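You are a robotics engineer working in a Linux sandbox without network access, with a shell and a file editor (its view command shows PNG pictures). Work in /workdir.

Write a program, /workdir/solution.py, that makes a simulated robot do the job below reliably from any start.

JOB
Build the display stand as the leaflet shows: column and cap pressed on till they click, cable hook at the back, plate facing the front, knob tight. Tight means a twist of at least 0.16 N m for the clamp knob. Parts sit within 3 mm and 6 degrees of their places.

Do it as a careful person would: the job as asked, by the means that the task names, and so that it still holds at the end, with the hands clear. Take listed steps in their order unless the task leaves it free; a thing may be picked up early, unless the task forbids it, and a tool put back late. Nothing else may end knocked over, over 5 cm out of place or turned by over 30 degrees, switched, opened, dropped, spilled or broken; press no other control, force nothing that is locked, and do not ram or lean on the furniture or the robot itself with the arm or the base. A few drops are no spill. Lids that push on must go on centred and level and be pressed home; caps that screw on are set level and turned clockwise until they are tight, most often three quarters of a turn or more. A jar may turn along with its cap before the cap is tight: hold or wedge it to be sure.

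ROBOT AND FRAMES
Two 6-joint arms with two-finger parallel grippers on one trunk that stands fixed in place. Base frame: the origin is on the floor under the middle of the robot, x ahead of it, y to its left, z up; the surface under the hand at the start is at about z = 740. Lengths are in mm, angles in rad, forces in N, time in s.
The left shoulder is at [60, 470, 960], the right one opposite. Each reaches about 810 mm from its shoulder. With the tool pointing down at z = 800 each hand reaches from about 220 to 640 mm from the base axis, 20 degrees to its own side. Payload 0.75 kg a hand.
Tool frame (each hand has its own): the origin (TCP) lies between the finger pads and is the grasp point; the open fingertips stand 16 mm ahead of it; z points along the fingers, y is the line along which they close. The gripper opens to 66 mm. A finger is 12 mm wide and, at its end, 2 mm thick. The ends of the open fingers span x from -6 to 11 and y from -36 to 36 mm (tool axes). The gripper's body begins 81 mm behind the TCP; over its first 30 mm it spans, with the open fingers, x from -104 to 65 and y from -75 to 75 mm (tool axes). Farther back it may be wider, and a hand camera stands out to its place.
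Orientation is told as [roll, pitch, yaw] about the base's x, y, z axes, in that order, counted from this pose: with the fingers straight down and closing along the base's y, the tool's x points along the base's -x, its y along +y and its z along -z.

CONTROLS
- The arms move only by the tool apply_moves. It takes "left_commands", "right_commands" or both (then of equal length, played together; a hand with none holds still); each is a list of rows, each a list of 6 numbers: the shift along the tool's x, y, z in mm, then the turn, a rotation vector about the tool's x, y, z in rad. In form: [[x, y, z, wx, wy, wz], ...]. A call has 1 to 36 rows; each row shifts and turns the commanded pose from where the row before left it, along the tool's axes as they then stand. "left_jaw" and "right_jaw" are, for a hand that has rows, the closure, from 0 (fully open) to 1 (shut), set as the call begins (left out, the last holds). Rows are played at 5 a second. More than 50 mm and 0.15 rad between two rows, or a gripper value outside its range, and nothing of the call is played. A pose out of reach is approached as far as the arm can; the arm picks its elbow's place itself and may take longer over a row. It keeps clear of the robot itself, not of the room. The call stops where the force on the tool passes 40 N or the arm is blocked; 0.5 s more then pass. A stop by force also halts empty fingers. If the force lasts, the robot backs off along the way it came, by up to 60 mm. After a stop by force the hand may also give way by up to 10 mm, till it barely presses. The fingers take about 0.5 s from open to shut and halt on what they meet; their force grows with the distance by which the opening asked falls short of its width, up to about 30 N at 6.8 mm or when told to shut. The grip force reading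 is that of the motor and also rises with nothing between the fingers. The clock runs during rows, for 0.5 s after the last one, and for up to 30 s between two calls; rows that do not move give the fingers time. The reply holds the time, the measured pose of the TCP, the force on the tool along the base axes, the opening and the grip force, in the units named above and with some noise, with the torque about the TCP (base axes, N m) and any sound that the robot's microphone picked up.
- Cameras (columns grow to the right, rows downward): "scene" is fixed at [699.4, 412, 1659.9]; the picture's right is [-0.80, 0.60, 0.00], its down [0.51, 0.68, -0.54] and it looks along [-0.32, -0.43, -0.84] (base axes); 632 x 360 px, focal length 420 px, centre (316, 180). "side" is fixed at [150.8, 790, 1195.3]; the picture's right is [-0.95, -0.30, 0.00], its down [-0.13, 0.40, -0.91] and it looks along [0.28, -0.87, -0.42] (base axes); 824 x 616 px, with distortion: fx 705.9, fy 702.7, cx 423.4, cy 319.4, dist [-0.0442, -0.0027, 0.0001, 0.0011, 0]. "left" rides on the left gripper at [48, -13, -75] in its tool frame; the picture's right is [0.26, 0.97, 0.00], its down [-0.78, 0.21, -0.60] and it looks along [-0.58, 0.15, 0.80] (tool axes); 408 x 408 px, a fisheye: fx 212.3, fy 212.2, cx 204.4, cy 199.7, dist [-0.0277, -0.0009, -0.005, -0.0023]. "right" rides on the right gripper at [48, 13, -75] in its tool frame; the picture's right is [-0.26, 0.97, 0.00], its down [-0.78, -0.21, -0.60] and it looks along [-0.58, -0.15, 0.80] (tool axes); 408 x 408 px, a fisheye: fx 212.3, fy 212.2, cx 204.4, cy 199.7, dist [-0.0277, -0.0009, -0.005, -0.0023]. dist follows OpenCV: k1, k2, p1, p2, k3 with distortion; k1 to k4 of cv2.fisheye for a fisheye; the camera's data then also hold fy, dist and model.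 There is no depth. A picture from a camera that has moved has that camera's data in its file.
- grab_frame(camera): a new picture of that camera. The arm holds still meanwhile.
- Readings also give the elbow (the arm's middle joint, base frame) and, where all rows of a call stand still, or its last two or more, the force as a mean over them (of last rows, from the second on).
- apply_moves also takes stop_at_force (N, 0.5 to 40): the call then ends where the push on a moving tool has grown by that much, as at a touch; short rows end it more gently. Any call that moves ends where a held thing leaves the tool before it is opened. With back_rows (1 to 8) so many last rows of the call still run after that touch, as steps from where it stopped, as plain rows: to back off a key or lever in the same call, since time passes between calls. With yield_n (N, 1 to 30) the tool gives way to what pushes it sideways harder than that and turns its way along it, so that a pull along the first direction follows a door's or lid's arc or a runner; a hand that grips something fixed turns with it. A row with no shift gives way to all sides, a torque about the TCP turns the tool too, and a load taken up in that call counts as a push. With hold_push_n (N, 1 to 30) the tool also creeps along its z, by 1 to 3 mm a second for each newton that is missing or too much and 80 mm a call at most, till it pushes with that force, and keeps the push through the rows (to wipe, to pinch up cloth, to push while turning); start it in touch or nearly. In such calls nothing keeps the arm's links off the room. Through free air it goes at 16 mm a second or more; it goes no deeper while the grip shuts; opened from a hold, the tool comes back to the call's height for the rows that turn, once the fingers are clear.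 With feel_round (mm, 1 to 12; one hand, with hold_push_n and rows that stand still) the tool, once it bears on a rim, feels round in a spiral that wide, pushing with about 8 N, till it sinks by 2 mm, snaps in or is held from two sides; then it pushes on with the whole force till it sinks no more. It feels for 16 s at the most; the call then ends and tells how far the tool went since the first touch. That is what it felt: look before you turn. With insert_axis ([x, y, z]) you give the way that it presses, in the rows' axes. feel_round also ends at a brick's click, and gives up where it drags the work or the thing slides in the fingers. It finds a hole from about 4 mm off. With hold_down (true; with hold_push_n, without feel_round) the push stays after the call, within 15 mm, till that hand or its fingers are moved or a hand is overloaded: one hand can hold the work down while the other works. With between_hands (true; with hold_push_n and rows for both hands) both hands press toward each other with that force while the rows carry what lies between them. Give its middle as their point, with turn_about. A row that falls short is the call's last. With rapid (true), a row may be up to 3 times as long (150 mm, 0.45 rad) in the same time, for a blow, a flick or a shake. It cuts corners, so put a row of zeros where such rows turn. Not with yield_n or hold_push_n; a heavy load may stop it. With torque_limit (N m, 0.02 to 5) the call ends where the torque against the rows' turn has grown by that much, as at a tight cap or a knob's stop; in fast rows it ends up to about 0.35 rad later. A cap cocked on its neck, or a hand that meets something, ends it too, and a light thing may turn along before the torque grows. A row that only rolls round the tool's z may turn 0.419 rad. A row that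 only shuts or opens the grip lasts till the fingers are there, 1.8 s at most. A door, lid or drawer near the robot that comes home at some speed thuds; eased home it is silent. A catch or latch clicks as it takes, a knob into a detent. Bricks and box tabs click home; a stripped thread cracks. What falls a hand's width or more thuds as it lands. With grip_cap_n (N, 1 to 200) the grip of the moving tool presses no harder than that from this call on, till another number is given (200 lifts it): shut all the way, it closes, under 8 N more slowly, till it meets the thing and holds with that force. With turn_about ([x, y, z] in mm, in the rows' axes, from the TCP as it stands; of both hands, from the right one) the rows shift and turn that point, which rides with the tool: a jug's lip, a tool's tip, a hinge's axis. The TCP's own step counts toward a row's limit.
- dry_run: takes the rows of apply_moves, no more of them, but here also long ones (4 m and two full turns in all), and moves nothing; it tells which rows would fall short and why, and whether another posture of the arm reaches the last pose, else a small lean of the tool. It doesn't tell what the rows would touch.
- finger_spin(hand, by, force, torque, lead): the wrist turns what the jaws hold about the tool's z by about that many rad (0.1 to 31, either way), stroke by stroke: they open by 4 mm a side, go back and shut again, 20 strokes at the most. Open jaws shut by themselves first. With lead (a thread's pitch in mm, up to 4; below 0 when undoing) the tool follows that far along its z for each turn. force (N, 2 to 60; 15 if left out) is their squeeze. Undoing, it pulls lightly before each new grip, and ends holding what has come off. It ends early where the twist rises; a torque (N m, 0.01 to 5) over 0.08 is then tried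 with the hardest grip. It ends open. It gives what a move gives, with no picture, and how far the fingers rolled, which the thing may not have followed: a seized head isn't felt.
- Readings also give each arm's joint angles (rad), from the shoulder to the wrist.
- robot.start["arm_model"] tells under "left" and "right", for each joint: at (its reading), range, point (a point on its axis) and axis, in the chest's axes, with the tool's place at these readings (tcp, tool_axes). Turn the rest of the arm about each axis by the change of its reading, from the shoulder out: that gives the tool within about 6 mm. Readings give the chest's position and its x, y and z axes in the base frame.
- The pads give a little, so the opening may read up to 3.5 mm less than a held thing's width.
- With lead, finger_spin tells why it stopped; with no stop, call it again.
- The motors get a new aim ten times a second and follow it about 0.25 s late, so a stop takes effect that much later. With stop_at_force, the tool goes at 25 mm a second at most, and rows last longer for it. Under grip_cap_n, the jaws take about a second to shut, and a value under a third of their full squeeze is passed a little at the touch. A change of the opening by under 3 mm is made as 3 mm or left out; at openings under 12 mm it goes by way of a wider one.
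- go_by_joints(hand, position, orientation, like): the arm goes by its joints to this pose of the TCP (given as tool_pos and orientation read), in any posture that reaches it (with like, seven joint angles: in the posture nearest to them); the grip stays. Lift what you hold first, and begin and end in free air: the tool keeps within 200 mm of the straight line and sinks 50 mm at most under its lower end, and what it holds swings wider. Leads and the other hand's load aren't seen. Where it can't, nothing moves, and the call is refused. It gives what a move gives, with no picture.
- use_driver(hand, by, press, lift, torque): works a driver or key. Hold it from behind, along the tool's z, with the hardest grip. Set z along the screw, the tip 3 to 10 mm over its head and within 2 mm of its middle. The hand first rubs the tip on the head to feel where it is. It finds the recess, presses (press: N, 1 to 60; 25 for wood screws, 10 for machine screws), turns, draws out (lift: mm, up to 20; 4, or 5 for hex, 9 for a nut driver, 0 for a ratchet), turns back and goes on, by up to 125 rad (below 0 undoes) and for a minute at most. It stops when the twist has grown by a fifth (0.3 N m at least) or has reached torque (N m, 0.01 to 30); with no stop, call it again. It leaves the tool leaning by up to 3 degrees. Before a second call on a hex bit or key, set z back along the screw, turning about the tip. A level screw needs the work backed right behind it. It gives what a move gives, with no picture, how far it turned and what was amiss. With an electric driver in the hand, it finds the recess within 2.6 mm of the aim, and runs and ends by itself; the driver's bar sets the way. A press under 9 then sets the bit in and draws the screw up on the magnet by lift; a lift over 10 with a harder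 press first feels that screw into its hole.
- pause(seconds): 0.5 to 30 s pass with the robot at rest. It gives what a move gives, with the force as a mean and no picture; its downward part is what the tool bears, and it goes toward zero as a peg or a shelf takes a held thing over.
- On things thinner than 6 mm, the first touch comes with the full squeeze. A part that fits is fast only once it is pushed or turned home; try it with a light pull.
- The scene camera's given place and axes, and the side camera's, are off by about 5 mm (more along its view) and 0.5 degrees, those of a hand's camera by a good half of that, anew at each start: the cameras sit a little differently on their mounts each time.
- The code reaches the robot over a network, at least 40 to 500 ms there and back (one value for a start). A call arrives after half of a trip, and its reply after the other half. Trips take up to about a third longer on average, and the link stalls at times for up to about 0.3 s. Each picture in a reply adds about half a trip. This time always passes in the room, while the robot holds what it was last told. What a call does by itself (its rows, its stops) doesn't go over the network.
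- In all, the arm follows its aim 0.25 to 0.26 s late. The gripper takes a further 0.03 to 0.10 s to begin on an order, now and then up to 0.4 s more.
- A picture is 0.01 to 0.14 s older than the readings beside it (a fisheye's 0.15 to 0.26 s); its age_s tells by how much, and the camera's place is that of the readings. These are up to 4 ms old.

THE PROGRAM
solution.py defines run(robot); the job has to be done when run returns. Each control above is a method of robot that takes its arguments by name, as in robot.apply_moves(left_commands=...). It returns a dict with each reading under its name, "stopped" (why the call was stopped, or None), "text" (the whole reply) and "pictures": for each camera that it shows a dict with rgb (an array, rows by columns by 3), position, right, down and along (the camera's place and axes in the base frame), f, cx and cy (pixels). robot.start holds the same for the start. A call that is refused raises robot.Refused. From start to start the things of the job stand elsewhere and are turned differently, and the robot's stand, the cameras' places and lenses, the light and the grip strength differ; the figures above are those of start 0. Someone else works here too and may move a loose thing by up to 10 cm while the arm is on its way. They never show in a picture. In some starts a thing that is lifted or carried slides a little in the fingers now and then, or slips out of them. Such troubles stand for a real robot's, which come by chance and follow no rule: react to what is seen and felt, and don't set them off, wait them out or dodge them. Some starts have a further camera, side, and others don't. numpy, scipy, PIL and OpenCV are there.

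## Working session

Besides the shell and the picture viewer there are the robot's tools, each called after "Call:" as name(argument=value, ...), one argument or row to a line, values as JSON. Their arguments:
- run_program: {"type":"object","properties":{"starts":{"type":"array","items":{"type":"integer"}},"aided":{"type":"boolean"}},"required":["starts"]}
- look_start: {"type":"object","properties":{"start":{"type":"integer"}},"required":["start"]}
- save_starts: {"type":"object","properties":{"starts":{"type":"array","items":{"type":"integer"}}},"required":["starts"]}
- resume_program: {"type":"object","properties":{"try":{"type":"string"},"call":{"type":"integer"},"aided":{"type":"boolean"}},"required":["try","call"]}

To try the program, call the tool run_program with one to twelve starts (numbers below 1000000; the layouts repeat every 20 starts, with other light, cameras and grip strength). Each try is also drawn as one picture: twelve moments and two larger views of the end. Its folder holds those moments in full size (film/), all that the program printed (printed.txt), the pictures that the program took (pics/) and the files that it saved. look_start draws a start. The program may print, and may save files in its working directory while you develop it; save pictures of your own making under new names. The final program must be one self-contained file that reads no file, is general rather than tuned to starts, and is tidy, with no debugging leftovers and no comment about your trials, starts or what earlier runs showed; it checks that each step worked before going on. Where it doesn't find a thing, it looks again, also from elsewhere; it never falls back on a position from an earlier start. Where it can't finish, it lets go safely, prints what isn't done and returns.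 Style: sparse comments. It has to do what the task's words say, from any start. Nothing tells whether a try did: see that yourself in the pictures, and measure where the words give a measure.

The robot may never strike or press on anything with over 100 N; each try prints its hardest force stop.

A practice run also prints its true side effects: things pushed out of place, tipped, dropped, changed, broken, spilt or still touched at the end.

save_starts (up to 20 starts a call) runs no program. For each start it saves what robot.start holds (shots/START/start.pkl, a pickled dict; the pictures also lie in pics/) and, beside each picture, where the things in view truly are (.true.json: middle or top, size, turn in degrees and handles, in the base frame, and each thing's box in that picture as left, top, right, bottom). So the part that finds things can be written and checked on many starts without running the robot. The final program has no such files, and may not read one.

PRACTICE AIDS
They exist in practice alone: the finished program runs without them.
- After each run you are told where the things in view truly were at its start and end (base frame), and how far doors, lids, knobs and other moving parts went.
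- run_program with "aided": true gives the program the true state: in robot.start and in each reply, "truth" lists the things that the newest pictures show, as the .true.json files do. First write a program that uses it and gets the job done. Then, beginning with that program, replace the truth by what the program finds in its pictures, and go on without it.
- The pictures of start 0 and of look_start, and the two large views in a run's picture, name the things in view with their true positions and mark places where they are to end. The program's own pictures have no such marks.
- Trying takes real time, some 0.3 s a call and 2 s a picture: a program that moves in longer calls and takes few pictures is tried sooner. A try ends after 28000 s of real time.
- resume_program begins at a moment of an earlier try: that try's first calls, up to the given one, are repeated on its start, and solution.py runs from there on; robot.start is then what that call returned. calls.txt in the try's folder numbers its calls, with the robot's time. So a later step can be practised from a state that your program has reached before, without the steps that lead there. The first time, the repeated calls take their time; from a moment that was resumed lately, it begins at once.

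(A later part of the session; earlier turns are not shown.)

```bash
cd /workdir && cat src/belief.py src/view.py
```

```text
# Estimation: one Kalman filter over the arms' errors, the cameras and the things

STATES = 6 * 56
# How far from its expected place an edge is sought in each round of a fit, in pixels; at 0, hints are followed.
FINE, WIDE, HINTED = (2.5, 2, 1.5, 1.2, 1, 1), (6, 5, 4, 3, 2, 1.5, 1, 1), (0, 0, 3, 2.5, 2, 1.5, 1, 1)


def spread_of(shift, turn):
    return np.r_[np.broadcast_to(shift, 3), np.broadcast_to(turn, 3)]


class Guess:
    """A pose, and how it changes with the filter's state."""

    def __init__(self, T, J=np.zeros((6, STATES))):
        self.T, self.J = T, J

    def __matmul__(self, other):
        other = other if isinstance(other, Guess) else Guess(other)
        return Guess(self.T @ other.T, adjoint(inv(other.T)) @ self.J + other.J)

    def inverse(self):
        return Guess(inv(self.T), -adjoint(self.T) @ self.J)


class Node:
    """A pose that is known only roughly."""

    def __init__(self, belief, guess, sigma):
        self.belief = belief
        self.index = min(set(range(STATES // 6)) - set(belief.nodes))
        self.slot = slice(6 * self.index, 6 * self.index + 6)
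        belief.nodes[self.index] = self
        self.become(guess, sigma)

    def become(self, guess, sigma):
        guess = guess if isinstance(guess, Guess) else Guess(guess)
        P, k = self.belief.P, self.slot
        cross = guess.J @ P
        own = cross @ guess.J.T + np.diag(np.square(sigma))
        P[k], P[:, k] = cross, cross.T
        P[k, k] = own
        self.T = guess.T.copy()

    def loosen(self, sigma, pivot=pose()):
        self.become(self.guess() @ pivot, sigma)
        self.become(self.guess() @ inv(pivot), np.zeros(6))

    def guess(self):
        J = np.zeros((6, STATES))
        J[:, self.slot] = np.eye(6)
        return Guess(self.T, J)

    def nudge(self, d):
        self.T = moved(self.T, d)

    def forget(self):
        self.become(self.T, np.zeros(6))
        del self.belief.nodes[self.index]


class Offsets(Node):
    """Six joint offsets, kept where other nodes keep their pose."""

    def nudge(self, d):
        self.T = self.T + d


class Thing(Node):
    """A part, with its pose counted from its parent: the room (None), a hand or another part."""

    def __init__(self, belief, kind, guess, sigma, parent=None):
        super().__init__(belief, guess, sigma)
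        self.kind, self.shape, self.parent = kind, SHAPES[kind], parent

    def place(self):
        return self.parent.place() @ self.guess() if self.parent else self.guess()

    def where(self):
        return self.parent.where() @ self.T if self.parent else self.T

    def root(self):
        return self.parent.root() if isinstance(self.parent, Thing) else self

    def hand_to(self, parent, sigma):
        place = self.place()
        self.become(parent.place().inverse() @ place if parent else place, sigma)
        self.parent = parent


class Sight:
    """The edges of a shape in one view."""

    def __init__(self, view, shape, place, others=None):
        self.view, self.shape, self.place, self.others = view, shape, place, others
        self.score = self.count = self.support = 0.0
        self.hint = None

    def guess(self):
        return self.view.node.guess().inverse() @ self.place()

    def floor(self, X):
        eye = inv(X)[:3, 3]
        N = np.diag([0.0] * 3 + [0.004 ** 2] * 3)
        N[:3, :3] = (0.1 + 0.0008 * norm(eye)) ** 2 * np.eye(3) + 0.003 ** 2 * np.outer(eye, eye)
        return N

    def search(self, uv, n, spread):
        return self.view.search(uv, n, spread)

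    def measure(self, X, spread, fresh):
        if not spread:
            H = np.diag(spread_of(1, 1e4)) * (self.hint is not None)
            return H, H @ difference(X, X if self.hint is None else self.hint)
        if fresh:
            others = self.others and [(thing.shape, thing.where()) for thing in self.others]
            self.found = self.view.edges(self.shape, X, others)
        p, t, m, w, contour = self.found
        uv, n, J = self.view.linearise(X, p, t, m)
        offset, strength = self.search(uv, n, spread)
        self.count = w.sum()
        self.support = np.sum(w * strength * np.exp(-0.5 * (offset / 0.8) ** 2))
        self.score = self.support / (self.count + 3)
        weight = w * strength ** 2 / (1 + (offset / (0.6 * spread)) ** 2) ** 2 / spread ** 2
        J = np.c_[J, contour]
        H, b = J.T @ (J * weight[:, None]), J.T @ (weight * offset)
        # The last column lets blur thicken or thin the whole outline a little.
        gain = H[:6, 6] / (H[6, 6] + 1 / 0.25 ** 2)
        return H[:6, :6] - np.outer(gain, H[6, :6]), b[:6] - gain * b[6]


class Tie:
    """The knowledge that a pose equals a given one, within sigma along each of its axes."""

    def __init__(self, guess, T, sigma):
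        self.guess, self.T, self.H = guess, T, np.diag(1 / np.square(sigma))

    def floor(self, X):
        return np.zeros((6, 6))

    def measure(self, X, spread, fresh):
        return self.H, self.H @ difference(X, self.T)


def diagonal(blocks):
    M = np.zeros((6 * len(blocks),) * 2)
    for i, B in enumerate(blocks):
        M[6 * i:6 * i + 6, 6 * i:6 * i + 6] = B
    return M


class Belief:
    def __init__(self):
        self.P = np.zeros((STATES, STATES))
        self.nodes = {}

    def save(self):
        return self.P.copy(), [(node, node.T) for node in self.nodes.values()]

    def restore(self, saved):
        self.P = saved[0].copy()
        for node, T in saved[1]:
            node.T = T

    def covariance(self, guess):
        return guess.J @ self.P @ guess.J.T

    def sigma(self, guess):
        return np.sqrt(np.diag(self.covariance(guess)))

    def update(self, clues, spreads=FINE):
        """Moves the estimates till they agree with the clues: sights and ties."""
        if not clues:
            return
        before = [(node, node.T) for node in self.nodes.values()]
        shift, slack = np.zeros(STATES), np.zeros(6 * len(clues))
        for index, spread in enumerate(spreads):
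            guesses = [clue.guess() for clue in clues]
            J = np.concatenate([g.J for g in guesses])
            N = diagonal([clue.floor(g.T) for clue, g in zip(clues, guesses)])
            found = [clue.measure(moved(g.T, own), spread, index % 2 == 0)
                     for clue, g, own in zip(clues, guesses, slack.reshape(-1, 6))]
            H, b = diagonal([f[0] for f in found]), np.concatenate([f[1] for f in found])
            gain = self.P @ J.T
            K = np.linalg.inv(np.eye(len(b)) + H @ (J @ gain + N))
            pull = K @ (H @ (J @ shift + slack) + b)
            shift, slack = gain @ pull, N @ pull
            for node, T in before:
                node.T = T
                node.nudge(shift[node.slot])
        P = self.P - gain @ K @ H @ gain.T
        self.P = (P + P.T) / 2

    def absorb(self, sights, spreads=FINE, least=0.33):
        """Updates by those sights that fit well, and returns them."""
        saved = self.save()
        while sights:
            self.update(sights, spreads)
            good = [s for s in sights if s.score >= least]
            if all(s in good or s.count < 8 for s in sights):
                return good
            self.restore(saved)
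            sights = good
        return []


# Pictures

LENS_CIRCLE = 1.055


class View:
    """One picture of a hand's fisheye camera; its node is the camera's pose in the room."""

    def __init__(self, picture, node, mount, width):
        self.rgb = np.ascontiguousarray(picture["rgb"])
        self.image = self.rgb.astype(np.float32)
        self.f = np.array([picture["f"], picture["fy"]])
        self.c = np.array([picture["cx"], picture["cy"]])
        self.dist = [float(k) for k in picture["dist"]]
        self.node, self.mount, self.width = node, mount, width
        self.screens = []

    def project(self, P):
        x, y, z = np.moveaxis(P, -1, 0)
        r = np.sqrt(x * x + y * y + 1e-12)
        t = np.arctan2(r, z)
        scale = t * self.stretch(t) / r
        return np.stack([v * scale * f + c for v, f, c in zip((x, y), self.f.tolist(), self.c.tolist())], -1)

    def stretch(self, angle):
        k, t2 = self.dist, np.minimum(angle, 1.3) ** 2
        return 1 + t2 * (k[0] + t2 * (k[1] + t2 * (k[2] + t2 * k[3])))

    def rays(self, uv):
        xy = (np.asarray(uv, float) - self.c) / self.f
        t = rd = norm(xy) + 1e-9
        for _ in range(6):
            t = rd / self.stretch(t)
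        return np.concatenate([xy * (np.sin(t) / rd)[..., None], np.cos(t)[..., None]], -1)

    def inside(self, uv, border=4):
        framed = ((uv > border) & (uv < np.array(self.rgb.shape[1::-1]) - 1 - border)).all(-1)
        return framed & (norm(uv - self.c) < LENS_CIRCLE * self.f[0] - border)

    def sample(self, uv, image):
        flat = uv.reshape(-1, 2).astype(np.float32)
        count = len(flat)
        flat = np.concatenate([flat, np.zeros((1024 - count % 1024, 2), np.float32)])
        out = cv2.remap(image, flat.reshape(-1, 1024, 2), None, cv2.INTER_LINEAR, borderMode=cv2.BORDER_REPLICATE)
        return out.reshape((len(flat),) + image.shape[2:])[:count].reshape(uv.shape[:-1] + image.shape[2:])

    def behind_hand(self, P, margin=1.2):
        """Which points, given in the camera's frame, the gripper hides."""
        Q, eye = apply(self.mount, P), self.mount[:3, 3]
        hidden = unit(Q - eye)[:, 2] < 0.07
        for s in (1, -1):
            flip, shift = np.array([1, s, 1]), np.array([0, self.width / 2, 0])
            hidden |= FINGER.blocked(Q * flip - shift, eye * flip - shift, margin)
        return hidden

    def hidden(self, P, others):
        """Which points, given in the camera's frame, are out of view."""
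        hidden = ~self.inside(self.project(P))
        hidden[~hidden] = self.behind_hand(P[~hidden])
        for shape, T in self.screens + list(others):
            X = inv(T) @ self.node.T
            Q, eye = apply(X, P), X[:3, 3]
            share = np.clip((Q - eye) @ (shape.centre - eye) / (dot(Q - eye, Q - eye) + 1e-9), 0, 1)
            near = ~hidden & (norm(eye + share[:, None] * (Q - eye) - shape.centre) < shape.reach)
            if near.any():
                hidden[near] = shape.blocked(Q[near], eye)
        return hidden

    def edges(self, shape, X, others=(), spacing=3.0):
        """The visible edge points of a shape whose pose in the camera's frame is X."""
        eye = inv(X)[:3, 3]
        near = max(norm(eye - shape.centre) - 0.5 * shape.reach, 60)
        found = shape.outline(eye, max(1, int(round(spacing * near / self.f[0] / shape.step))))
        P = apply(X, found[0] + 0.5 * found[2])
        keep = self.inside(self.project(P)) if others is None else ~self.hidden(P, others)
        return [column[keep] for column in found]

    def linearise(self, X, p, t, m):
        """Pixel places, outward pixel normals, and the pixels gained along these by small moves of the shape."""
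        pc = apply(X, p)
        uv = self.project(pc)
        J = np.stack([(self.project(pc + 0.01 * e) - uv) / 0.01 for e in X[:3, :3].T], -1)
        d = unit(np.einsum("nij,nj->ni", J, t))
        n = np.c_[d[:, 1], -d[:, 0]]
        n *= np.where(dot(n, np.einsum("nij,nj->ni", J, m)) < 0, -1, 1)[:, None]
        g = np.einsum("ni,nij->nj", n, J)
        return uv, n, np.c_[g, np.cross(p, g)]

    def search(self, uv, n, spread):
        """The offset of the likeliest picture edge near each point, and its strength from 0 to 1."""
        reach = np.ceil(2.2 * spread + 0.5) + 1
        s = np.arange(-reach, reach + 0.01, 0.5)
        sideways = np.array([-1.5, -0.5, 0.5, 1.5])[:, None] * np.c_[-n[:, 1], n[:, 0]][:, None, None]
        colour = self.sample(uv[:, None, None] + s[:, None, None] * n[:, None, None] + sideways, self.image).mean(2)
        step = norm(colour[:, 3:] - colour[:, :-3]) / np.sqrt(3)
        level = (colour[:, 3:] + colour[:, :-3]).mean(-1) / 2
        strength = (step ** 2 / (step ** 2 + (3.0 + 0.08 * level) ** 2))[:, 1:-1]
        s = ((s[3:] + s[:-3]) / 2)[1:-1]
        a, b, c = step[:, :-2], step[:, 1:-1], step[:, 2:]
        merit = np.where((b >= a) & (b > c), strength * b ** 0.3, 0) * np.exp(-0.5 * (s / (1.3 * spread)) ** 2)
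        k = np.arange(len(uv)), merit.argmax(1)
        offset = s[k[1]] + 0.25 * np.clip((a[k] - c[k]) / np.minimum(a[k] - 2 * b[k] + c[k], -1e-6), -1, 1)
        return offset, strength[k] * (merit[k] > 0)
```

```bash
cd /workdir && cat exp/dbg.py exp/ck.py exp/util.py ld.py show.py build.py dev.py; ls runs | tail -8; nproc; free -g
```

```text
import time
LOG=[]; T0=time.time(); FROM=None; SNAP=True
def pr(*a): print(f'[{JOB.robot.n}]',*a,flush=True)
def fmt(T): return f'({T[0,3]:.1f},{T[1,3]:.1f},{T[2,3]:.1f} y{np.degrees(heading(T)):.1f} t{np.degrees(lean(T)):.1f})'
def f6(d): return '['+' '.join(f'{x:.1f}' for x in d*spread_of(1,57.3))+']'
def overlay(view,items,scale=2,gamma=0.7):
    im=cv2.resize((255*(view.rgb/255.)**gamma).astype(np.uint8),None,fx=scale,fy=scale,interpolation=cv2.INTER_CUBIC)
    for shape,X,others in items:
        p,t,m,w,c=view.edges(shape,X,others)
        if not len(p): continue
        uv,n,J=view.linearise(X,p,t,m); o,st=view.search(uv,n,1)
        for q,a,b in zip(uv,o,st):
            cv2.circle(im,tuple(((q+0.5)*scale*16-8).astype(int)),12,(0,255,0) if abs(a)<0.8 and b>0.3 else (255,0,255),-1,cv2.LINE_AA,4)
    return im
def snap(view,things,tag):
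    im=overlay(view,[(t.shape,inv(view.node.T)@t.where(),[(o.shape,o.where()) for o in things if o is not t]) for t in things])
    cv2.imwrite(f'v{JOB.robot.n:04d}_{tag}.jpg',im[...,::-1])
def wrap_method(cls,name,before=None,after=None):
    f=getattr(cls,name)
    def g(s,*a,**k):
        m=before(s,*a,**k) if before else None
        r=f(s,*a,**k)
        if after: after(r,m,s,*a,**k)
        return r
    setattr(cls,name,g)
def true_of(kind,near):
    c=[t for t in JOB.robot.truth or [] if NAMES.get(t['name'],[0])[0]==kind]
    if not c: return ''
    t=min(c,key=lambda t:norm(t['centre']-near[:3,3])); return f"true{t['centre']} y{t['yaw']-90:.0f} t{t['tilt']} mine{apply(near,NAMES[t['name']][1]).round(0)}"
def _refit(r,m,s,view,thing):
    pr(f'    refit {thing.kind} {r:.2f} moved {f6(difference(m,thing.T))}')
    if SNAP: snap(view,s.things,thing.kind)
wrap_method(Scene,'refit',lambda s,v,t:t.T,_refit)
def _cf(r,m,s,view,thing,*a):
    pr(f'    seen on post {thing.kind} {r:.2f} {fmt(thing.T)}',true_of(thing.kind,thing.where())); snap(view,s.things,'post_'+thing.kind)
wrap_method(Scene,'choose_fit',None,_cf)
wrap_method(Scene,'find',None,lambda r,m,s,kinds,views,*a:pr('  find',kinds,len(views),'views; missing',r))
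def _call(r,m,s,control,**o):
    for l in r['text'].split('\n'):
        if not l.startswith(('t:','left_','right_','chest','stops so far')) and 'joints allow' not in l and l.strip(): pr('   >>',l[:200])
wrap_method(Arm,'call',None,_call)
def _settle(r,m,s,G,*a,**k): pr(f'    settle {r:.1f} in {JOB.robot.n-m} calls {f6(difference(G,s.where()))}')
wrap_method(Arm,'settle',lambda s,*a,**k:JOB.robot.n,_settle)
wrap_method(Worker,'reach',lambda s,arm,part,tool,w:pr(f'  reach {arm.name} {part.kind} at {fmt(part.where())} tilt {np.degrees(tilt(part.where()@tool)):.0f} q {arm.solve(part.where()@tool)}',true_of(part.kind,part.where())))
wrap_method(Worker,'pick',None,lambda r,m,s,arm,part,tool,w:pr(f'  picked width {arm.width} off {f6(difference(pose(PAD),part.T@tool@pose(PAD)))}'))
wrap_method(Worker,'put',lambda s,arm,spot:pr('  put',fmt(spot)))
wrap_method(Worker,'drag',lambda s,arm,foot,tool,path:pr('  drag',fmt(path[0]),fmt(path[-1])),lambda r,m,s,arm,foot,*a:pr('  dragged',fmt(foot.T),true_of('foot',foot.T)))
CUR={}
def _inst(s,step,arm,seat,low): CUR.update(step=step,seat=seat); pr(f'  install {step.kind} {arm.name} low {low:.0f} entry {step.entry:.0f} tilt {np.degrees(tilt(s.part(step.base).where()@seat@inv(arm.held.T))):.0f}')
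wrap_method(Job,'install',_inst,lambda r,m,s,*a:CUR.clear())
def _look(r,m,s,arm,*d):
    if CUR and arm.held: pr('     on seat',f6(difference(s.part(CUR['step'].base).where()@CUR['seat'],arm.held.where())))
wrap_method(Worker,'look',None,_look)
wrap_method(Arm,'exert',None,lambda r,m,s,G,forces,*a,**k:pr(f'    exert {norm(forces[0]):.0f} d {(s.where()-G)[:3,3].round(1)} F {JOB.robot.last[s.name+"_force"]}'))
wrap_method(Job,'roll',None,lambda r,m,s,arm,h,roll,**k:pr(f'    roll h {h:.1f} to {arm.q[5]:.2f} twist {arm.twist} w {arm.width}'))
wrap_method(Job,'twist_home',None,lambda r,m,s,arm:pr(f'    twist_home {r} {arm.q[5]:.2f} twist {arm.twist}'))
wrap_method(Job,'swivel',lambda s,p,a:pr(f'  swivel {np.degrees(a):.1f}'))
class Stop(Exception): pass
TROUBLES=[0]; MOST=4
def _rec(s,t):
    TROUBLES[0]+=t is not None
    if TROUBLES[0]>MOST: raise Stop()
wrap_method(Worker,'recover',_rec)
def _adv(s,*a):
    name=a[0].kind if a else 'near'; ck_save(s,name); pr('==',name,f'real {time.time()-T0:.0f} sim {JOB.robot.t:.0f}')
wrap_method(Job,'advance',_adv); wrap_method(Job,'draw_near',_adv)
def run(robot):
    try: run2(robot)
    except Stop: print('STOPPED: too many troubles')
def run2(robot):
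    global JOB
    if FROM:
        JOB=ck_load(robot,FROM); steps=JOB.steps
        try:
            if FROM.endswith('near.pkl'): JOB.persist(JOB.draw_near,10)
            for step in steps[JOB.done:]:
                JOB.persist(functools.partial(JOB.advance,step),18); print('on:',step.kind); JOB.done+=1
        except Trouble as t: print('gave up',t)
        JOB.clear_hands()
    else:
        JOB=Job(Counter(robot)); JOB.run()
    pr('end',f'real {time.time()-T0:.0f}')
import pickle,io,os
class Counter:
    def __init__(s,robot,n=0): s.__dict__.update(r=robot,n=n,start=robot.start,Refused=robot.Refused,truth=robot.start.get('truth'),last=robot.start,t=0)
    def __getattr__(s,k):
        f=getattr(s.r,k)
        def g(**o):
            r=f(**o); s.n+=1; s.last=r; s.t=r.get('t',s.t)
            if 'truth' in r and r.get('pictures'): s.truth=r['truth']
            return r
        return g
def ck_save(job,name):
    robot=job.robot; ids={id(v):k for k,v in SHAPES.items()}
    class P(pickle.Pickler):
        def persistent_id(self,o):
            if isinstance(o,type) and globals().get(o.__name__) is o: return ('class',o.__name__)
            if o is robot: return ('robot',0)
            if id(o) in ids: return ('shape',ids[id(o)])
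    with open(f'ck_{robot.n:04d}_{name}.pkl','wb') as f: P(f).dump(job)
def ck_load(robot,path):
    robot=Counter(robot,int(os.path.basename(path).split('_')[1]))
    class U(pickle.Unpickler):
        def persistent_load(self,p): return globals()[p[1]] if p[0]=='class' else robot if p[0]=='robot' else SHAPES[p[1]]
    return U(open(path,'rb')).load()
import pickle,time
np.set_printoptions(suppress=True,linewidth=170,precision=2)
NAMES={'display stand foot':('foot',(55,0,28)),'column boot':('boot',(0,0,10)),'cable clip':('clip',(-14,0,7)),'height spacer':('spacer',(0,0,17.5)),'stand arm':('arm',(29.5,0,39.5)),'swivel washer':('washer',(0,0,2.5)),'mounting plate':('plate',(18,0,13)),'stand column':('column',(0,0,100)),'clamp knob':('knob',(0,0,8.5)),'column cap':('cap',(0,0,9)),'cream parts board':('board',(0,0,26))}
def true_things(tl):
    out=[]
    for t in tl:
        if t['name'] not in NAMES: continue
        n,c=NAMES[t['name']]; R=rz(np.radians(t['yaw']-90))
        if n=='plate': R=R@ry(np.radians(3))
        T=pose(np.array(t['centre'])-R@c,R)
        if n not in('plate','washer') and not t['tilt']: T[2,3]=748 if n=='board' else t['foot_top_z'][0]
        out.append((n,T,t['tilt']))
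    return out
import os; os.environ['OPENBLAS_NUM_THREADS']='1'
exec(open('dev.py').read()); exec(open('exp/ck.py').read())
class Fake:
    start={}; Refused=KeyError
def load(path): return ck_load(Fake(),glob.glob(path)[0])
import sys,glob,cv2,numpy as np
from undist import sheet
d=sorted(glob.glob(f'runs/{sys.argv[1]}*'))[0]; F=sorted(glob.glob(d+'/v*.jpg'))
if len(sys.argv)==2: print(' '.join(f.split('/')[-1][1:-4] for f in F)); sys.exit()
ims=[]
for a in sys.argv[2:]:
    f=[x for x in F if x.split('/')[-1].startswith('v%04d'%int(a))][0]; im=cv2.imread(f)[...,::-1].copy()
    cv2.putText(im,f.split('/')[-1][1:-4],(5,20),0,0.6,(255,255,0),2); ims.append(im)
n=1 if len(ims)==1 else 2 if len(ims)<=4 else 3
if len(ims)>2: ims=[cv2.resize(i,None,fx=.8 if n==2 else .6,fy=.8 if n==2 else .6,interpolation=cv2.INTER_AREA) for i in ims]
sheet(ims,n,'pics/a.png')
import os,sys
ORDER='head geo shape parts view belief arm room find plan work job'.split()
def source(mods=None):
    return ''.join(open(f'/workdir/src/{m}.py').read() for m in (mods or ORDER) if os.path.exists(f'/workdir/src/{m}.py'))
if __name__=='__main__' and sys.argv[0].endswith('build.py'):
    s=source()+''.join('\n\n'+open(f'/workdir/exp/{e}.py').read() for e in sys.argv[1:])
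    compile(s,'solution.py','exec'); open('/workdir/solution.py','w').write(s.rstrip()+'\n')
import sys,pickle,glob,time,os
exec(open('build.py').read())
exec(compile(source(os.environ.get('MODS','').split() or None),'program','exec'))
from undist import sheet
from truth import truth
exec(open('exp/util.py').read())
def load_survey(s):
    st,log=pickle.load(open(glob.glob(f'runs/0[12][90]_start{s}/survey.pkl')[0],'rb'))
    tl=list(st['truth'])
    for l in log:
        tl+=[t for t in l[2]['truth'] if not any(o['name']==t['name'] and norm(np.array(o['centre'])-t['centre'])<5 for o in tl)]
    return st,log,tl
020_start39
021_start0
022_start0
023_start0
024_start0
024_start16
024_start2
024_start9
2
               total        used        free      shared  buff/cache   available
Mem:               3           0           3           0           0           3
Swap:              0           0           0
```

```bash
cd /workdir && cat runs/024_start0/printed.txt | cut -c1-170
```

```text
[26]   find ['foot'] 12 views; missing []
[26]   find ['arm', 'plate', 'knob', 'clip', 'boot', 'cap'] 12 views; missing []
[26]   find ['washer', 'spacer', 'spacer', 'column'] 12 views; missing []
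[26] == near real 189 sim 52
[26] == column real 214 sim 52
[26]   reach left column at (539.2,226.2,748.1 y179.0 t0.1) tilt 30 q [ 0.58  0.39  1.56 -0.43  0.78  0.75] true[540.0, 230.0, 848.0] y-180 t0 mine[539. 226. 848.]
[28]     refit column 0.67 moved [-0.1 0.0 -0.1 -0.0 -0.0 0.6]
[30]     refit column 0.71 moved [-0.0 0.0 -0.0 -0.0 -0.0 -0.1]
[32]     settle 1.2 in 2 calls [1.3 -0.6 1.2 0.3 0.3 -0.1]
[33]     settle 1.7 in 0 calls [0.3 -1.3 1.6 0.1 0.3 -0.3]
[36]     refit column 0.76 moved [-1.4 -1.4 0.3 -0.5 0.5 -0.2]
[36]   picked width 35.5 off [-0.5 0.1 -1.7 -0.4 -0.8 0.6]
[36] == column real 307 sim 98
[36]   install column left low 0 entry 42 tilt 29
[38]     refit column 0.79 moved [0.1 -0.1 0.1 -0.1 0.0 -0.2]
[38]     refit foot 0.88 moved [-0.0 0.2 -0.1 0.0 0.0 -0.0]
[38]      on seat [2.4 -0.9 54.8 -0.1 -0.7 0.2]
[41]     settle 1.2 in 3 calls [-0.4 0.4 1.1 -0.1 0.6 -0.2]
[43]     refit column 0.78 moved [-2.9 -0.2 0.0 -0.1 1.0 -0.0]
[43]      on seat [0.5 0.3 28.5 0.0 0.4 -0.1]
[45]     exert 10 d [-0.4  0.2  1.2] F [2.9, -2.6, 15.2]
[46]     exert 15 d [-0.3  0.1  1.1] F [-2.1, 2.5, 18.2]
[47]    >> heard: snap
[47]     exert 19 d [0.3 0.3 0.2] F [-3.7, 4.5, 22.8]
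[51] == column real 378 sim 125
[53]     seen on post column 0.72 (-0.0,-0.0,14.0 y0.0 t0.1) true[409.0, -13.0, 862.0] y83 t0 mine[406. -17. 862.]
The column is on.
[53] == boot real 387 sim 129
[53]   reach left boot at (533.4,126.1,747.9 y179.6 t0.0) tilt 37 q [ 0.79  0.82  1.45 -0.95  0.57  1.46] true[535.0, 130.0, 758.0] y-180 t0 mine[533. 126. 758.]
[55]     refit boot 0.68 moved [0.2 -0.1 -0.0 0.0 0.0 -0.0]
[57]     refit boot 0.55 moved [-0.6 0.2 0.1 0.0 0.0 -0.0]
[57]     settle 1.8 in 0 calls [0.8 -1.1 -1.4 0.1 -0.0 0.1]
[59]     settle 1.4 in 1 calls [1.5 0.2 0.0 0.3 0.3 0.0]
[62]     refit boot 0.53 moved [-0.2 0.1 0.2 0.2 -0.9 -0.5]
[62]   picked width 54.0 off [-1.8 -0.1 0.2 0.3 0.6 0.4]
[62] == boot real 436 sim 147
[62]   install boot left low 84 entry 200 tilt 38
[64]     refit boot 0.52 moved [-0.1 0.0 -0.1 0.0 0.0 -0.1]
[64]     refit foot 0.92 moved [-0.3 0.0 -0.2 0.1 -0.1 -0.1]
[64]      on seat [0.5 0.1 210.0 0.5 -0.5 0.3]
[67]     settle 1.0 in 3 calls [1.0 0.3 -0.1 -0.1 0.3 -0.3]
[69]     refit boot 0.55 moved [0.0 0.0 -0.0 0.1 0.2 -0.0]
[69]      on seat [-0.1 0.6 194.1 -0.0 0.1 0.1]
[73] == boot real 529 sim 174
[75]     seen on post boot 0.52 (0.0,-0.3,-0.2 y0.2 t0.1) true[409.0, -13.0, 772.0] y83 t0 mine[406. -17. 772.]
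The boot is on.
[75] == clip real 542 sim 177
[75]   reach right clip at (417.9,109.3,748.0 y-160.1 t0.0) tilt 45 q [ 1.18  1.16  0.81 -0.83  0.75  1.35] true[433.0, 117.0, 755.0] y-159 t0 mine[431. 114. 755.]
[78]     refit clip 0.70 moved [-0.3 -0.8 -0.0 0.0 0.0 -0.1]
[80]     refit clip 0.60 moved [-0.0 0.1 -0.1 -0.0 -0.0 0.0]
[80]     settle 2.2 in 0 calls [2.1 -0.0 3.4 0.5 0.1 -0.6]
[84]     settle 2.0 in 3 calls [-2.1 -0.6 0.3 0.7 -0.3 -0.2]
[87]     refit clip 0.51 moved [-2.2 0.1 0.9 -0.3 -0.5 -0.2]
[87]   picked width 45.8 off [1.4 -0.1 0.9 -0.2 1.0 0.5]
[87] == clip real 635 sim 205
[87]   install clip right low 59 entry 180 tilt 46
Trouble: no free way for the right arm.
[89] == clip real 662 sim 211
[89]   install clip right low 59 entry 180 tilt 46
[91]     refit clip 0.59 moved [1.8 0.1 0.1 -0.3 -1.3 0.0]
[91]     refit foot 0.88 moved [-0.2 -0.2 -0.2 0.1 -0.1 0.3]
[91]      on seat [3.5 -3.0 195.5 -0.6 -1.7 -0.1]
[94]     settle 2.7 in 3 calls [2.6 1.3 -0.5 0.1 0.2 0.4]
[95]     refit clip 0.63 moved [0.1 0.1 -0.0 0.1 -0.4 -0.1]
[95]     refit foot 0.85 moved [-0.5 -0.0 -0.1 0.0 -0.0 -0.0]
[95]      on seat [2.4 -1.1 183.9 -0.2 -0.8 -0.3]
[98]     settle 0.5 in 3 calls [0.2 0.5 -0.0 0.1 -0.1 0.0]
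[100]     refit clip 0.62 moved [0.1 0.0 -0.1 0.1 -0.2 -0.0]
[100]      on seat [0.6 -0.2 170.4 0.0 -0.3 -0.0]
[104] == clip real 799 sim 242
[107]     seen on post clip 0.70 (-0.1,0.0,19.9 y0.1 t0.2) true[411.0, 0.0, 789.0] y-97 t0 mine[408.  -2. 789.]
The clip is on.
[107] == spacer real 827 sim 252
[107]   reach left spacer at (305.7,330.7,739.9 y-131.1 t0.0) tilt 30 q [ 0.89  0.36  2.37 -0.9   0.71  2.46] true[306.0, 333.0, 757.0] y-131 t0 mine[306. 331. 757.]
[109]     refit spacer 0.73 moved [-0.1 -0.1 0.0 0.0 -0.0 -0.0]
[111]     refit spacer 0.71 moved [-0.5 -0.7 -0.1 -0.0 -0.0 -0.1]
[111]     settle 1.9 in 0 calls [-0.2 -1.3 -2.1 0.3 0.4 -0.3]
[112]     settle 1.0 in 0 calls [0.2 -0.7 -0.9 0.4 0.2 -0.4]
[115]     refit spacer 0.62 moved [-0.7 -0.2 0.2 -0.1 0.0 0.0]
[115]   picked width 43.9 off [-0.9 0.2 1.2 -0.3 -0.2 0.1]
[115] == spacer real 869 sim 271
[115]   install spacer left low 36 entry 166 tilt 30
[117]     refit spacer 0.57 moved [-0.1 0.0 -0.1 0.1 -0.0 0.0]
[117]     refit foot 0.93 moved [0.5 0.1 -0.1 0.0 -0.1 -0.1]
[117]      on seat [1.5 -0.1 176.5 0.6 -0.8 0.3]
[120]     settle 3.1 in 3 calls [3.5 0.3 4.7 0.5 0.5 -0.1]
[121]     refit spacer 0.59 moved [-0.1 0.0 -0.0 0.1 -0.2 0.0]
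[121]     refit foot 0.93 moved [-0.0 -0.4 -0.1 0.0 -0.0 -0.0]
[121]      on seat [0.6 0.1 165.6 0.4 -0.8 -0.0]
[123]     settle 1.1 in 2 calls [0.0 0.8 1.0 -0.1 -0.2 -0.0]
[125]     refit spacer 0.59 moved [-0.0 0.0 -0.0 0.1 -0.1 0.0]
[125]      on seat [-0.8 0.3 157.4 0.1 0.0 0.2]
[129] == spacer real 1001 sim 301
[132]     seen on post spacer 0.66 (0.0,0.1,33.7 y0.3 t0.4) true[409.0, -14.0, 813.0] y83 t0 mine[406. -17. 813.]
The spacer is on.
[132] == spacer real 1025 sim 310
[132]   reach left spacer at (416.0,349.2,740.2 y-106.4 t0.0) tilt 30 q [ 0.6   0.57  1.92 -0.67  0.94  2.3 ] true[416.0, 352.0, 757.0] y74 t0 mine[416. 349. 758.]
[135]     refit spacer 0.52 moved [1.9 57.4 5.4 0.8 0.5 0.8]
Trouble: the spacer has shifted.
[135] == spacer real 1049 sim 321
[135]   reach left spacer at (470.5,331.2,745.5 y-105.5 t0.9) tilt 30 q [ 0.1   0.64  1.73  0.59  0.97 -2.2 ] true[477.0, 339.0, 757.0] y76 t0 mine[470. 331. 763.]
[137]     refit spacer 0.70 moved [-5.2 5.2 -5.5 -0.8 -0.6 1.0]
[139]     refit spacer 0.57 moved [0.3 0.3 -0.2 -0.0 0.1 -0.0]
[142]     settle 2.5 in 3 calls [-1.4 2.1 -1.0 -0.6 -0.7 -0.0]
[146]     settle 2.4 in 3 calls [-1.5 1.7 -0.1 -0.7 -0.8 0.4]
[149]     refit spacer 0.56 moved [0.1 0.2 0.6 -0.3 0.5 0.0]
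[149]   picked width 43.9 off [1.2 0.1 -0.3 0.4 1.3 -0.4]
[149] == spacer real 1117 sim 348
[149]   install spacer left low 0 entry 131 tilt 31
[151]     refit spacer 0.61 moved [0.2 -0.0 -0.0 -0.1 -0.0 -0.0]
[151]     refit foot 0.93 moved [0.1 0.2 -0.0 -0.0 -0.0 -0.0]
[151]      on seat [-4.4 1.8 145.2 -0.1 0.5 0.1]
[154]     settle 2.3 in 3 calls [2.2 0.9 0.6 -0.6 0.6 -0.3]
[155]     refit spacer 0.59 moved [-0.1 -0.0 0.0 -0.1 0.2 -0.0]
[155]     refit foot 0.93 moved [0.1 0.0 0.0 -0.0 0.0 0.0]
[155]      on seat [-2.1 1.0 134.7 0.4 0.8 0.6]
[158]     settle 2.6 in 3 calls [3.2 0.1 3.5 0.1 0.4 -0.0]
[160]     refit spacer 0.58 moved [-0.1 -0.0 -0.0 -0.0 0.2 0.0]
[160]      on seat [0.8 0.2 125.4 0.3 0.0 -0.1]
[164] == spacer real 1230 sim 378
[167]     seen on post spacer 0.55 (0.1,-0.1,68.6 y-0.1 t0.5) true[409.0, -13.0, 848.0] y83 t0 mine[406. -17. 848.]
The spacer is on.
[167] == arm real 1252 sim 388
[167]   reach right arm at (407.6,-463.0,740.0 y123.8 t0.0) tilt 8 q [ 0.19  0.35  2.22 -0.23  0.5   1.38] true[398.0, -435.0, 779.0] y-236 t0 mine[ 391. -438.  779.]
[169]     refit arm 0.61 moved [0.1 -0.5 0.1 -0.0 0.1 0.1]
[171]     refit arm 0.57 moved [-0.3 0.7 0.1 0.0 -0.0 -0.2]
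[174]     settle 2.4 in 3 calls [2.3 0.1 0.6 -0.1 0.6 0.6]
[178]     settle 3.8 in 3 calls [0.8 3.2 -2.7 -0.8 0.3 0.5]
[181]     refit arm 0.58 moved [0.1 -0.0 0.2 0.3 0.1 -0.0]
[181]   picked width 25.4 off [-0.8 -0.1 2.7 0.5 -0.5 -0.1]
[181] == arm real 1322 sim 414
[181]   install arm right low 0 entry 96 tilt 7
[183]     refit arm 0.58 moved [-0.0 -0.0 0.1 -0.0 0.1 -0.1]
[183]     refit foot 0.91 moved [0.3 -0.1 -0.0 0.0 -0.0 0.0]
[183]      on seat [1.5 1.3 109.3 0.0 -0.5 -0.6]
[186]     settle 1.9 in 3 calls [1.3 -0.7 -0.3 0.2 0.4 0.4]
[188]     refit arm 0.58 moved [-0.2 -0.0 0.1 -0.0 0.3 0.0]
[188]      on seat [0.1 0.4 87.2 -0.2 -0.2 -0.3]
[192] == arm real 1436 sim 438
[194]     seen on post arm 0.57 (-0.3,0.3,104.5 y0.2 t1.3) true[406.0, -43.0, 905.0] y-97 t2 mine[402. -46. 906.]
The arm is on.
[194] == washer real 1449 sim 442
[194]   reach right washer at (529.9,-330.1,753.5 y-166.5 t3.7) tilt 4 q [ 0.3   0.72  1.5  -0.02  0.84  0.09] true[535.0, -325.0, 758.0] y-180 t0 mine[ 530. -330.  756.]
[196]     refit washer 0.67 moved [-0.7 -0.0 -0.0 -0.1 -0.4 -0.0]
[198]     refit washer 0.62 moved [-0.5 0.1 -0.2 -0.2 -1.4 -0.0]
[200]     settle 1.0 in 2 calls [0.3 0.8 0.5 -0.6 0.3 0.6]
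[204]     settle 0.5 in 3 calls [0.4 0.1 0.1 -0.8 0.2 0.7]
[207]     refit washer 0.69 moved [0.1 0.1 1.2 0.1 -1.4 0.0]
[207]   picked width 24.0 off [0.5 -0.1 -1.3 0.2 1.4 -0.7]
[207] == washer real 1525 sim 466
[207]   install washer right low 0 entry 45 tilt 3
[209]     refit washer 0.72 moved [0.0 0.0 0.1 0.1 -0.5 -0.0]
[209]     refit foot 0.93 moved [0.0 0.1 -0.0 -0.0 -0.0 -0.1]
[209]      on seat [-0.5 0.2 60.4 1.3 -0.6 -0.2]
[212]     settle 1.6 in 3 calls [0.4 -1.5 -0.2 0.4 0.1 0.3]
[214]     refit washer 0.63 moved [0.5 -0.0 -0.2 -0.1 -0.6 0.0]
[214]      on seat [0.4 0.2 34.3 0.1 -1.2 -0.2]
[218] == washer real 1640 sim 490
[220]     seen on post washer 0.76 (70.2,0.1,34.3 y0.0 t0.2) true[401.0, -84.0, 902.0] y-152 t2 mine[398. -87. 902.]
The washer is on.
[220] == plate real 1650 sim 492
[220]   reach right plate at (526.1,-234.3,786.3 y179.5 t3.1) tilt 3 q [ 0.48  0.73  1.29 -0.02  1.05  0.51] true[512.0, -230.0, 799.0] y-180 t3 mine[ 507. -234.  798.]
[222]     refit plate 0.72 moved [0.1 0.0 0.1 0.0 0.0 0.1]
[224]     refit plate 0.73 moved [0.2 -0.0 0.0 0.1 -0.2 -0.0]
[224]     settle 0.7 in 0 calls [-0.7 0.1 -0.1 -0.1 -0.2 0.0]
[225]     settle 1.7 in 0 calls [1.5 0.0 1.6 0.2 0.3 -0.0]
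[228]     refit plate 0.74 moved [0.3 -0.1 -0.1 0.1 -0.1 0.0]
[228]   picked width 25.4 off [-0.9 0.1 -1.4 0.1 -0.2 -0.0]
[228] == plate real 1714 sim 509
[228]   install plate right low 0 entry 40 tilt 2
[230]     refit plate 0.69 moved [-0.1 -0.0 0.0 -0.2 0.1 0.0]
[230]     refit foot 0.92 moved [0.1 0.0 -0.0 0.0 0.0 0.0]
[230]      on seat [-1.6 1.5 53.7 -0.2 -0.4 9.5]
[233]     settle 2.7 in 3 calls [1.3 -2.1 0.9 0.3 0.5 0.3]
[235]    >> the right tool went since the first touch: [-2.1, 0.7, -19.2]
[235]    >> stopped in row 2 (right hand): it sank and bears again, or is held from two sides; the commanded pose is now the measured one
[236]     refit plate 0.73 moved [-0.0 -0.0 -0.0 -0.2 0.1 0.0]
[236]      on seat [-0.8 0.3 20.7 0.3 -0.2 9.7]
[240] == plate real 1888 sim 540
[242]     seen on post plate 0.69 (69.7,-0.2,60.3 y9.5 t4.3) true[402.0, -102.0, 935.0] y-87 t7 mine[ 398. -106.  936.]
[242]   reach right plate at (397.4,-86.8,925.0 y-87.5 t6.4) tilt 2 q [ 0.87  0.59  1.05 -0.02  1.48 -0.73] true[402.0, -102.0, 935.0] y-87 t7 mine[ 398. -106.  936.]
[244]     refit foot 0.89 moved [0.1 -0.0 0.0 0.0 0.0 0.0]
[246]     refit foot 0.89 moved [-0.1 0.1 0.0 -0.0 -0.0 -0.0]
[246]     settle 2.0 in 0 calls [0.9 -0.7 -3.3 0.8 -0.2 0.2]
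[247]     settle 0.9 in 0 calls [0.3 -0.6 -1.2 0.5 -0.2 0.1]
[252] == plate real 2015 sim 576
[254]     seen on post plate 0.72 (69.8,0.5,40.6 y10.3 t3.0) true[402.0, -101.0, 916.0] y-87 t5 mine[ 398. -105.  917.]
The plate is on.
[254] == cap real 2042 sim 578
[254]   reach left cap at (354.4,150.3,748.0 y-175.2 t0.0) tilt 22 q [ 0.71  0.5   2.    0.64  0.46 -1.4 ] true[356.0, 153.0, 757.0] y-85 t0 mine[354. 150. 757.]
[257]     refit cap 0.85 moved [-0.1 -0.3 -0.0 0.0 -0.0 0.0]
[259]     refit cap 0.88 moved [-0.4 0.0 0.0 0.0 -0.0 -0.0]
[259]     settle 1.0 in 0 calls [-0.7 0.7 -0.8 -0.2 -0.3 0.4]
[262]     settle 1.3 in 2 calls [-0.4 1.1 -1.0 -0.3 -0.1 -0.1]
[265]     refit cap 0.64 moved [-0.0 0.4 0.3 0.7 -0.1 -0.4]
[265]   picked width 36.0 off [0.8 -0.1 0.9 0.4 -0.5 0.3]
[265] == cap real 2115 sim 614
[265]   install cap left low 0 entry 6 tilt 22
[267]     refit cap 0.61 moved [0.0 -0.0 -0.0 -0.0 -0.1 -0.1]
[267]     refit foot 0.92 moved [-0.2 -0.1 0.0 -0.0 0.0 0.1]
[267]      on seat [-0.2 -0.1 18.9 -0.5 0.2 -0.2]
[269]     settle 1.1 in 2 calls [-0.1 -0.4 -1.8 -0.1 0.1 0.1]
[271]    >> the left tool went since the first touch: [-0.3, -0.6, -4.0]
[271]    >> stopped in row 2 (left hand): it sank and bears again, or is held from two sides; the commanded pose is now the measured one
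[272]     refit cap 0.69 moved [0.0 -0.0 0.0 -0.2 -0.1 -0.1]
[272]      on seat [0.1 0.5 -1.4 0.5 0.3 -0.4]
[274]     exert 10 d [ 0.1 -0.5 -1.2] F [-0.8, 2.8, 10.0]
[275]     exert 15 d [ 0.3 -0.6 -1.4] F [1.5, -0.3, 20.4]
[276]     exert 19 d [ 0.2 -0.5 -1.5] F [-4.6, 4.8, 20.3]
[277]    >> heard: snap
[277]     exert 22 d [-0.  -0.2 -2.9] F [-3.1, 5.9, 25.6]
[281] == cap real 2268 sim 650
[283]     seen on post cap 0.80 (0.1,-0.1,192.6 y0.4 t0.5) true[409.0, -13.0, 963.0] y-96 t0 mine[406. -16. 964.]
The cap is on.
[283] == knob real 2275 sim 653
[283]   reach right knob at (431.0,-311.6,748.0 y-162.5 t3.1) tilt 3 q [0.4  0.55 1.82 0.04 0.8  0.08] true[437.0, -308.0, 756.0] y-29 t0 mine[ 431. -312.  756.]
[286]     refit knob 0.64 moved [-0.8 0.2 0.1 0.8 2.8 -0.0]
[288]     refit knob 0.59 moved [-0.3 -0.2 0.0 0.0 0.1 -0.0]
[291]     settle 5.6 in 3 calls [-4.1 3.1 -2.3 -1.3 -1.2 -0.0]
[295]     settle 3.2 in 3 calls [-2.4 1.8 -0.4 -0.5 -0.6 0.0]
[298]     refit knob 0.74 moved [0.4 -0.1 -0.3 0.1 -0.4 0.6]
[298]   picked width 30.7 off [2.8 -0.1 0.7 0.3 0.8 1.1]
[298] == knob real 2326 sim 681
[298]   install knob right low 0 entry 14 tilt 3
[300]     refit knob 0.77 moved [0.2 -0.0 0.1 0.2 -0.1 0.4]
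[300]     refit foot 0.90 moved [0.2 0.2 -0.1 0.0 -0.0 -0.1]
[300]      on seat [-0.2 1.2 33.4 0.9 0.7 0.6]
[303]     settle 2.6 in 3 calls [0.9 -2.0 -0.9 0.9 -0.1 0.4]
[305]    >> the right tool went since the first touch: [-1.5, 1.3, -5.1]
[305]    >> stopped in row 2 (right hand): it sank and bears again, or is held from two sides; the commanded pose is now the measured one
[306]     refit knob 0.75 moved [0.3 -0.1 0.1 -0.0 -1.0 0.2]
[306]      on seat [-0.2 0.3 8.2 0.3 -0.2 -0.1]
[309] == knob real 2429 sim 709
[311]     seen on post knob 0.78 (70.1,0.0,73.5 y-0.0 t0.7) true[401.0, -85.0, 946.0] y5 t2 mine[398. -88. 947.]
[313]     refit foot 0.92 moved [0.3 -0.0 0.0 0.0 0.0 0.0]
[315]     refit foot 0.92 moved [-0.2 -0.2 0.1 0.0 -0.0 -0.0]
[318]     settle 0.9 in 2 calls [0.6 0.5 -0.2 -0.5 0.1 0.2]
[321]     roll h 7.1 to 2.09 twist 0.07 w 30.7
[324]     roll h 7.1 to -2.40 twist -0.08 w 39.8
[327]     settle 1.5 in 3 calls [0.5 0.9 -1.9 -0.6 0.2 -0.2]
[330]     roll h 6.2 to 2.09 twist 0.03 w 28.8
[333]     roll h 6.2 to -2.40 twist -0.03 w 39.8
[333]     settle 1.0 in 0 calls [0.7 0.5 -0.7 -0.1 0.2 -0.2]
[336]     roll h 5.2 to 2.09 twist 0.1 w 29.0
[339]     roll h 5.2 to -2.40 twist -0.05 w 40.1
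[340]     settle 0.8 in 1 calls [0.0 0.7 0.4 -0.2 0.5 -0.0]
[343]     roll h 4.3 to 2.09 twist 0.07 w 30.7
[346]     roll h 4.3 to -2.40 twist -0.08 w 40.8
[346]     settle 1.4 in 0 calls [-0.2 1.2 -1.2 -0.4 -0.1 0.2]
[349]     roll h 3.3 to 2.10 twist 0.07 w 29.0
[352]     roll h 3.3 to -2.40 twist 0.01 w 39.8
[352]     settle 0.7 in 0 calls [-0.3 0.6 -0.1 -0.3 0.1 0.0]
[355]     roll h 2.3 to 2.10 twist 0.06 w 28.8
[358]     roll h 2.3 to -2.40 twist 0.08 w 39.8
[360]     settle 0.7 in 2 calls [0.3 -0.0 -1.3 -0.2 0.2 0.3]
[363]     roll h 1.4 to 2.10 twist 0.07 w 30.0
[366]     roll h 1.4 to -2.39 twist -0.05 w 40.1
[367]     settle 1.3 in 1 calls [0.4 0.9 -1.3 -0.4 0.2 0.3]
[370]     roll h 0.4 to 2.10 twist 0.02 w 30.7
[373]     roll h 0.4 to -2.40 twist -0.03 w 39.6
[373]     settle 1.4 in 0 calls [0.7 0.4 -2.2 -0.1 0.2 0.0]
[375]    >> stopped in row 21 (right hand): the torque grew by the amount asked; the commanded pose is now the measured one
[375]     roll h 0.0 to -0.26 twist -0.34 w 28.6
[379]     twist_home True -0.12 twist 0.47
[382] == knob real 3452 sim 936
[384]     seen on post knob 0.74 (70.0,-0.0,65.4 y-0.0 t0.4) true[401.0, -85.0, 939.0] y-9 t2 mine[397. -88. 939.]
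[386]     seen on post plate 0.51 (70.4,0.2,42.8 y-2.7 t1.5) true[398.0, -101.0, 916.0] y-100 t3 mine[ 393. -106.  919.]
The knob is on.
[387] end real 3513
```

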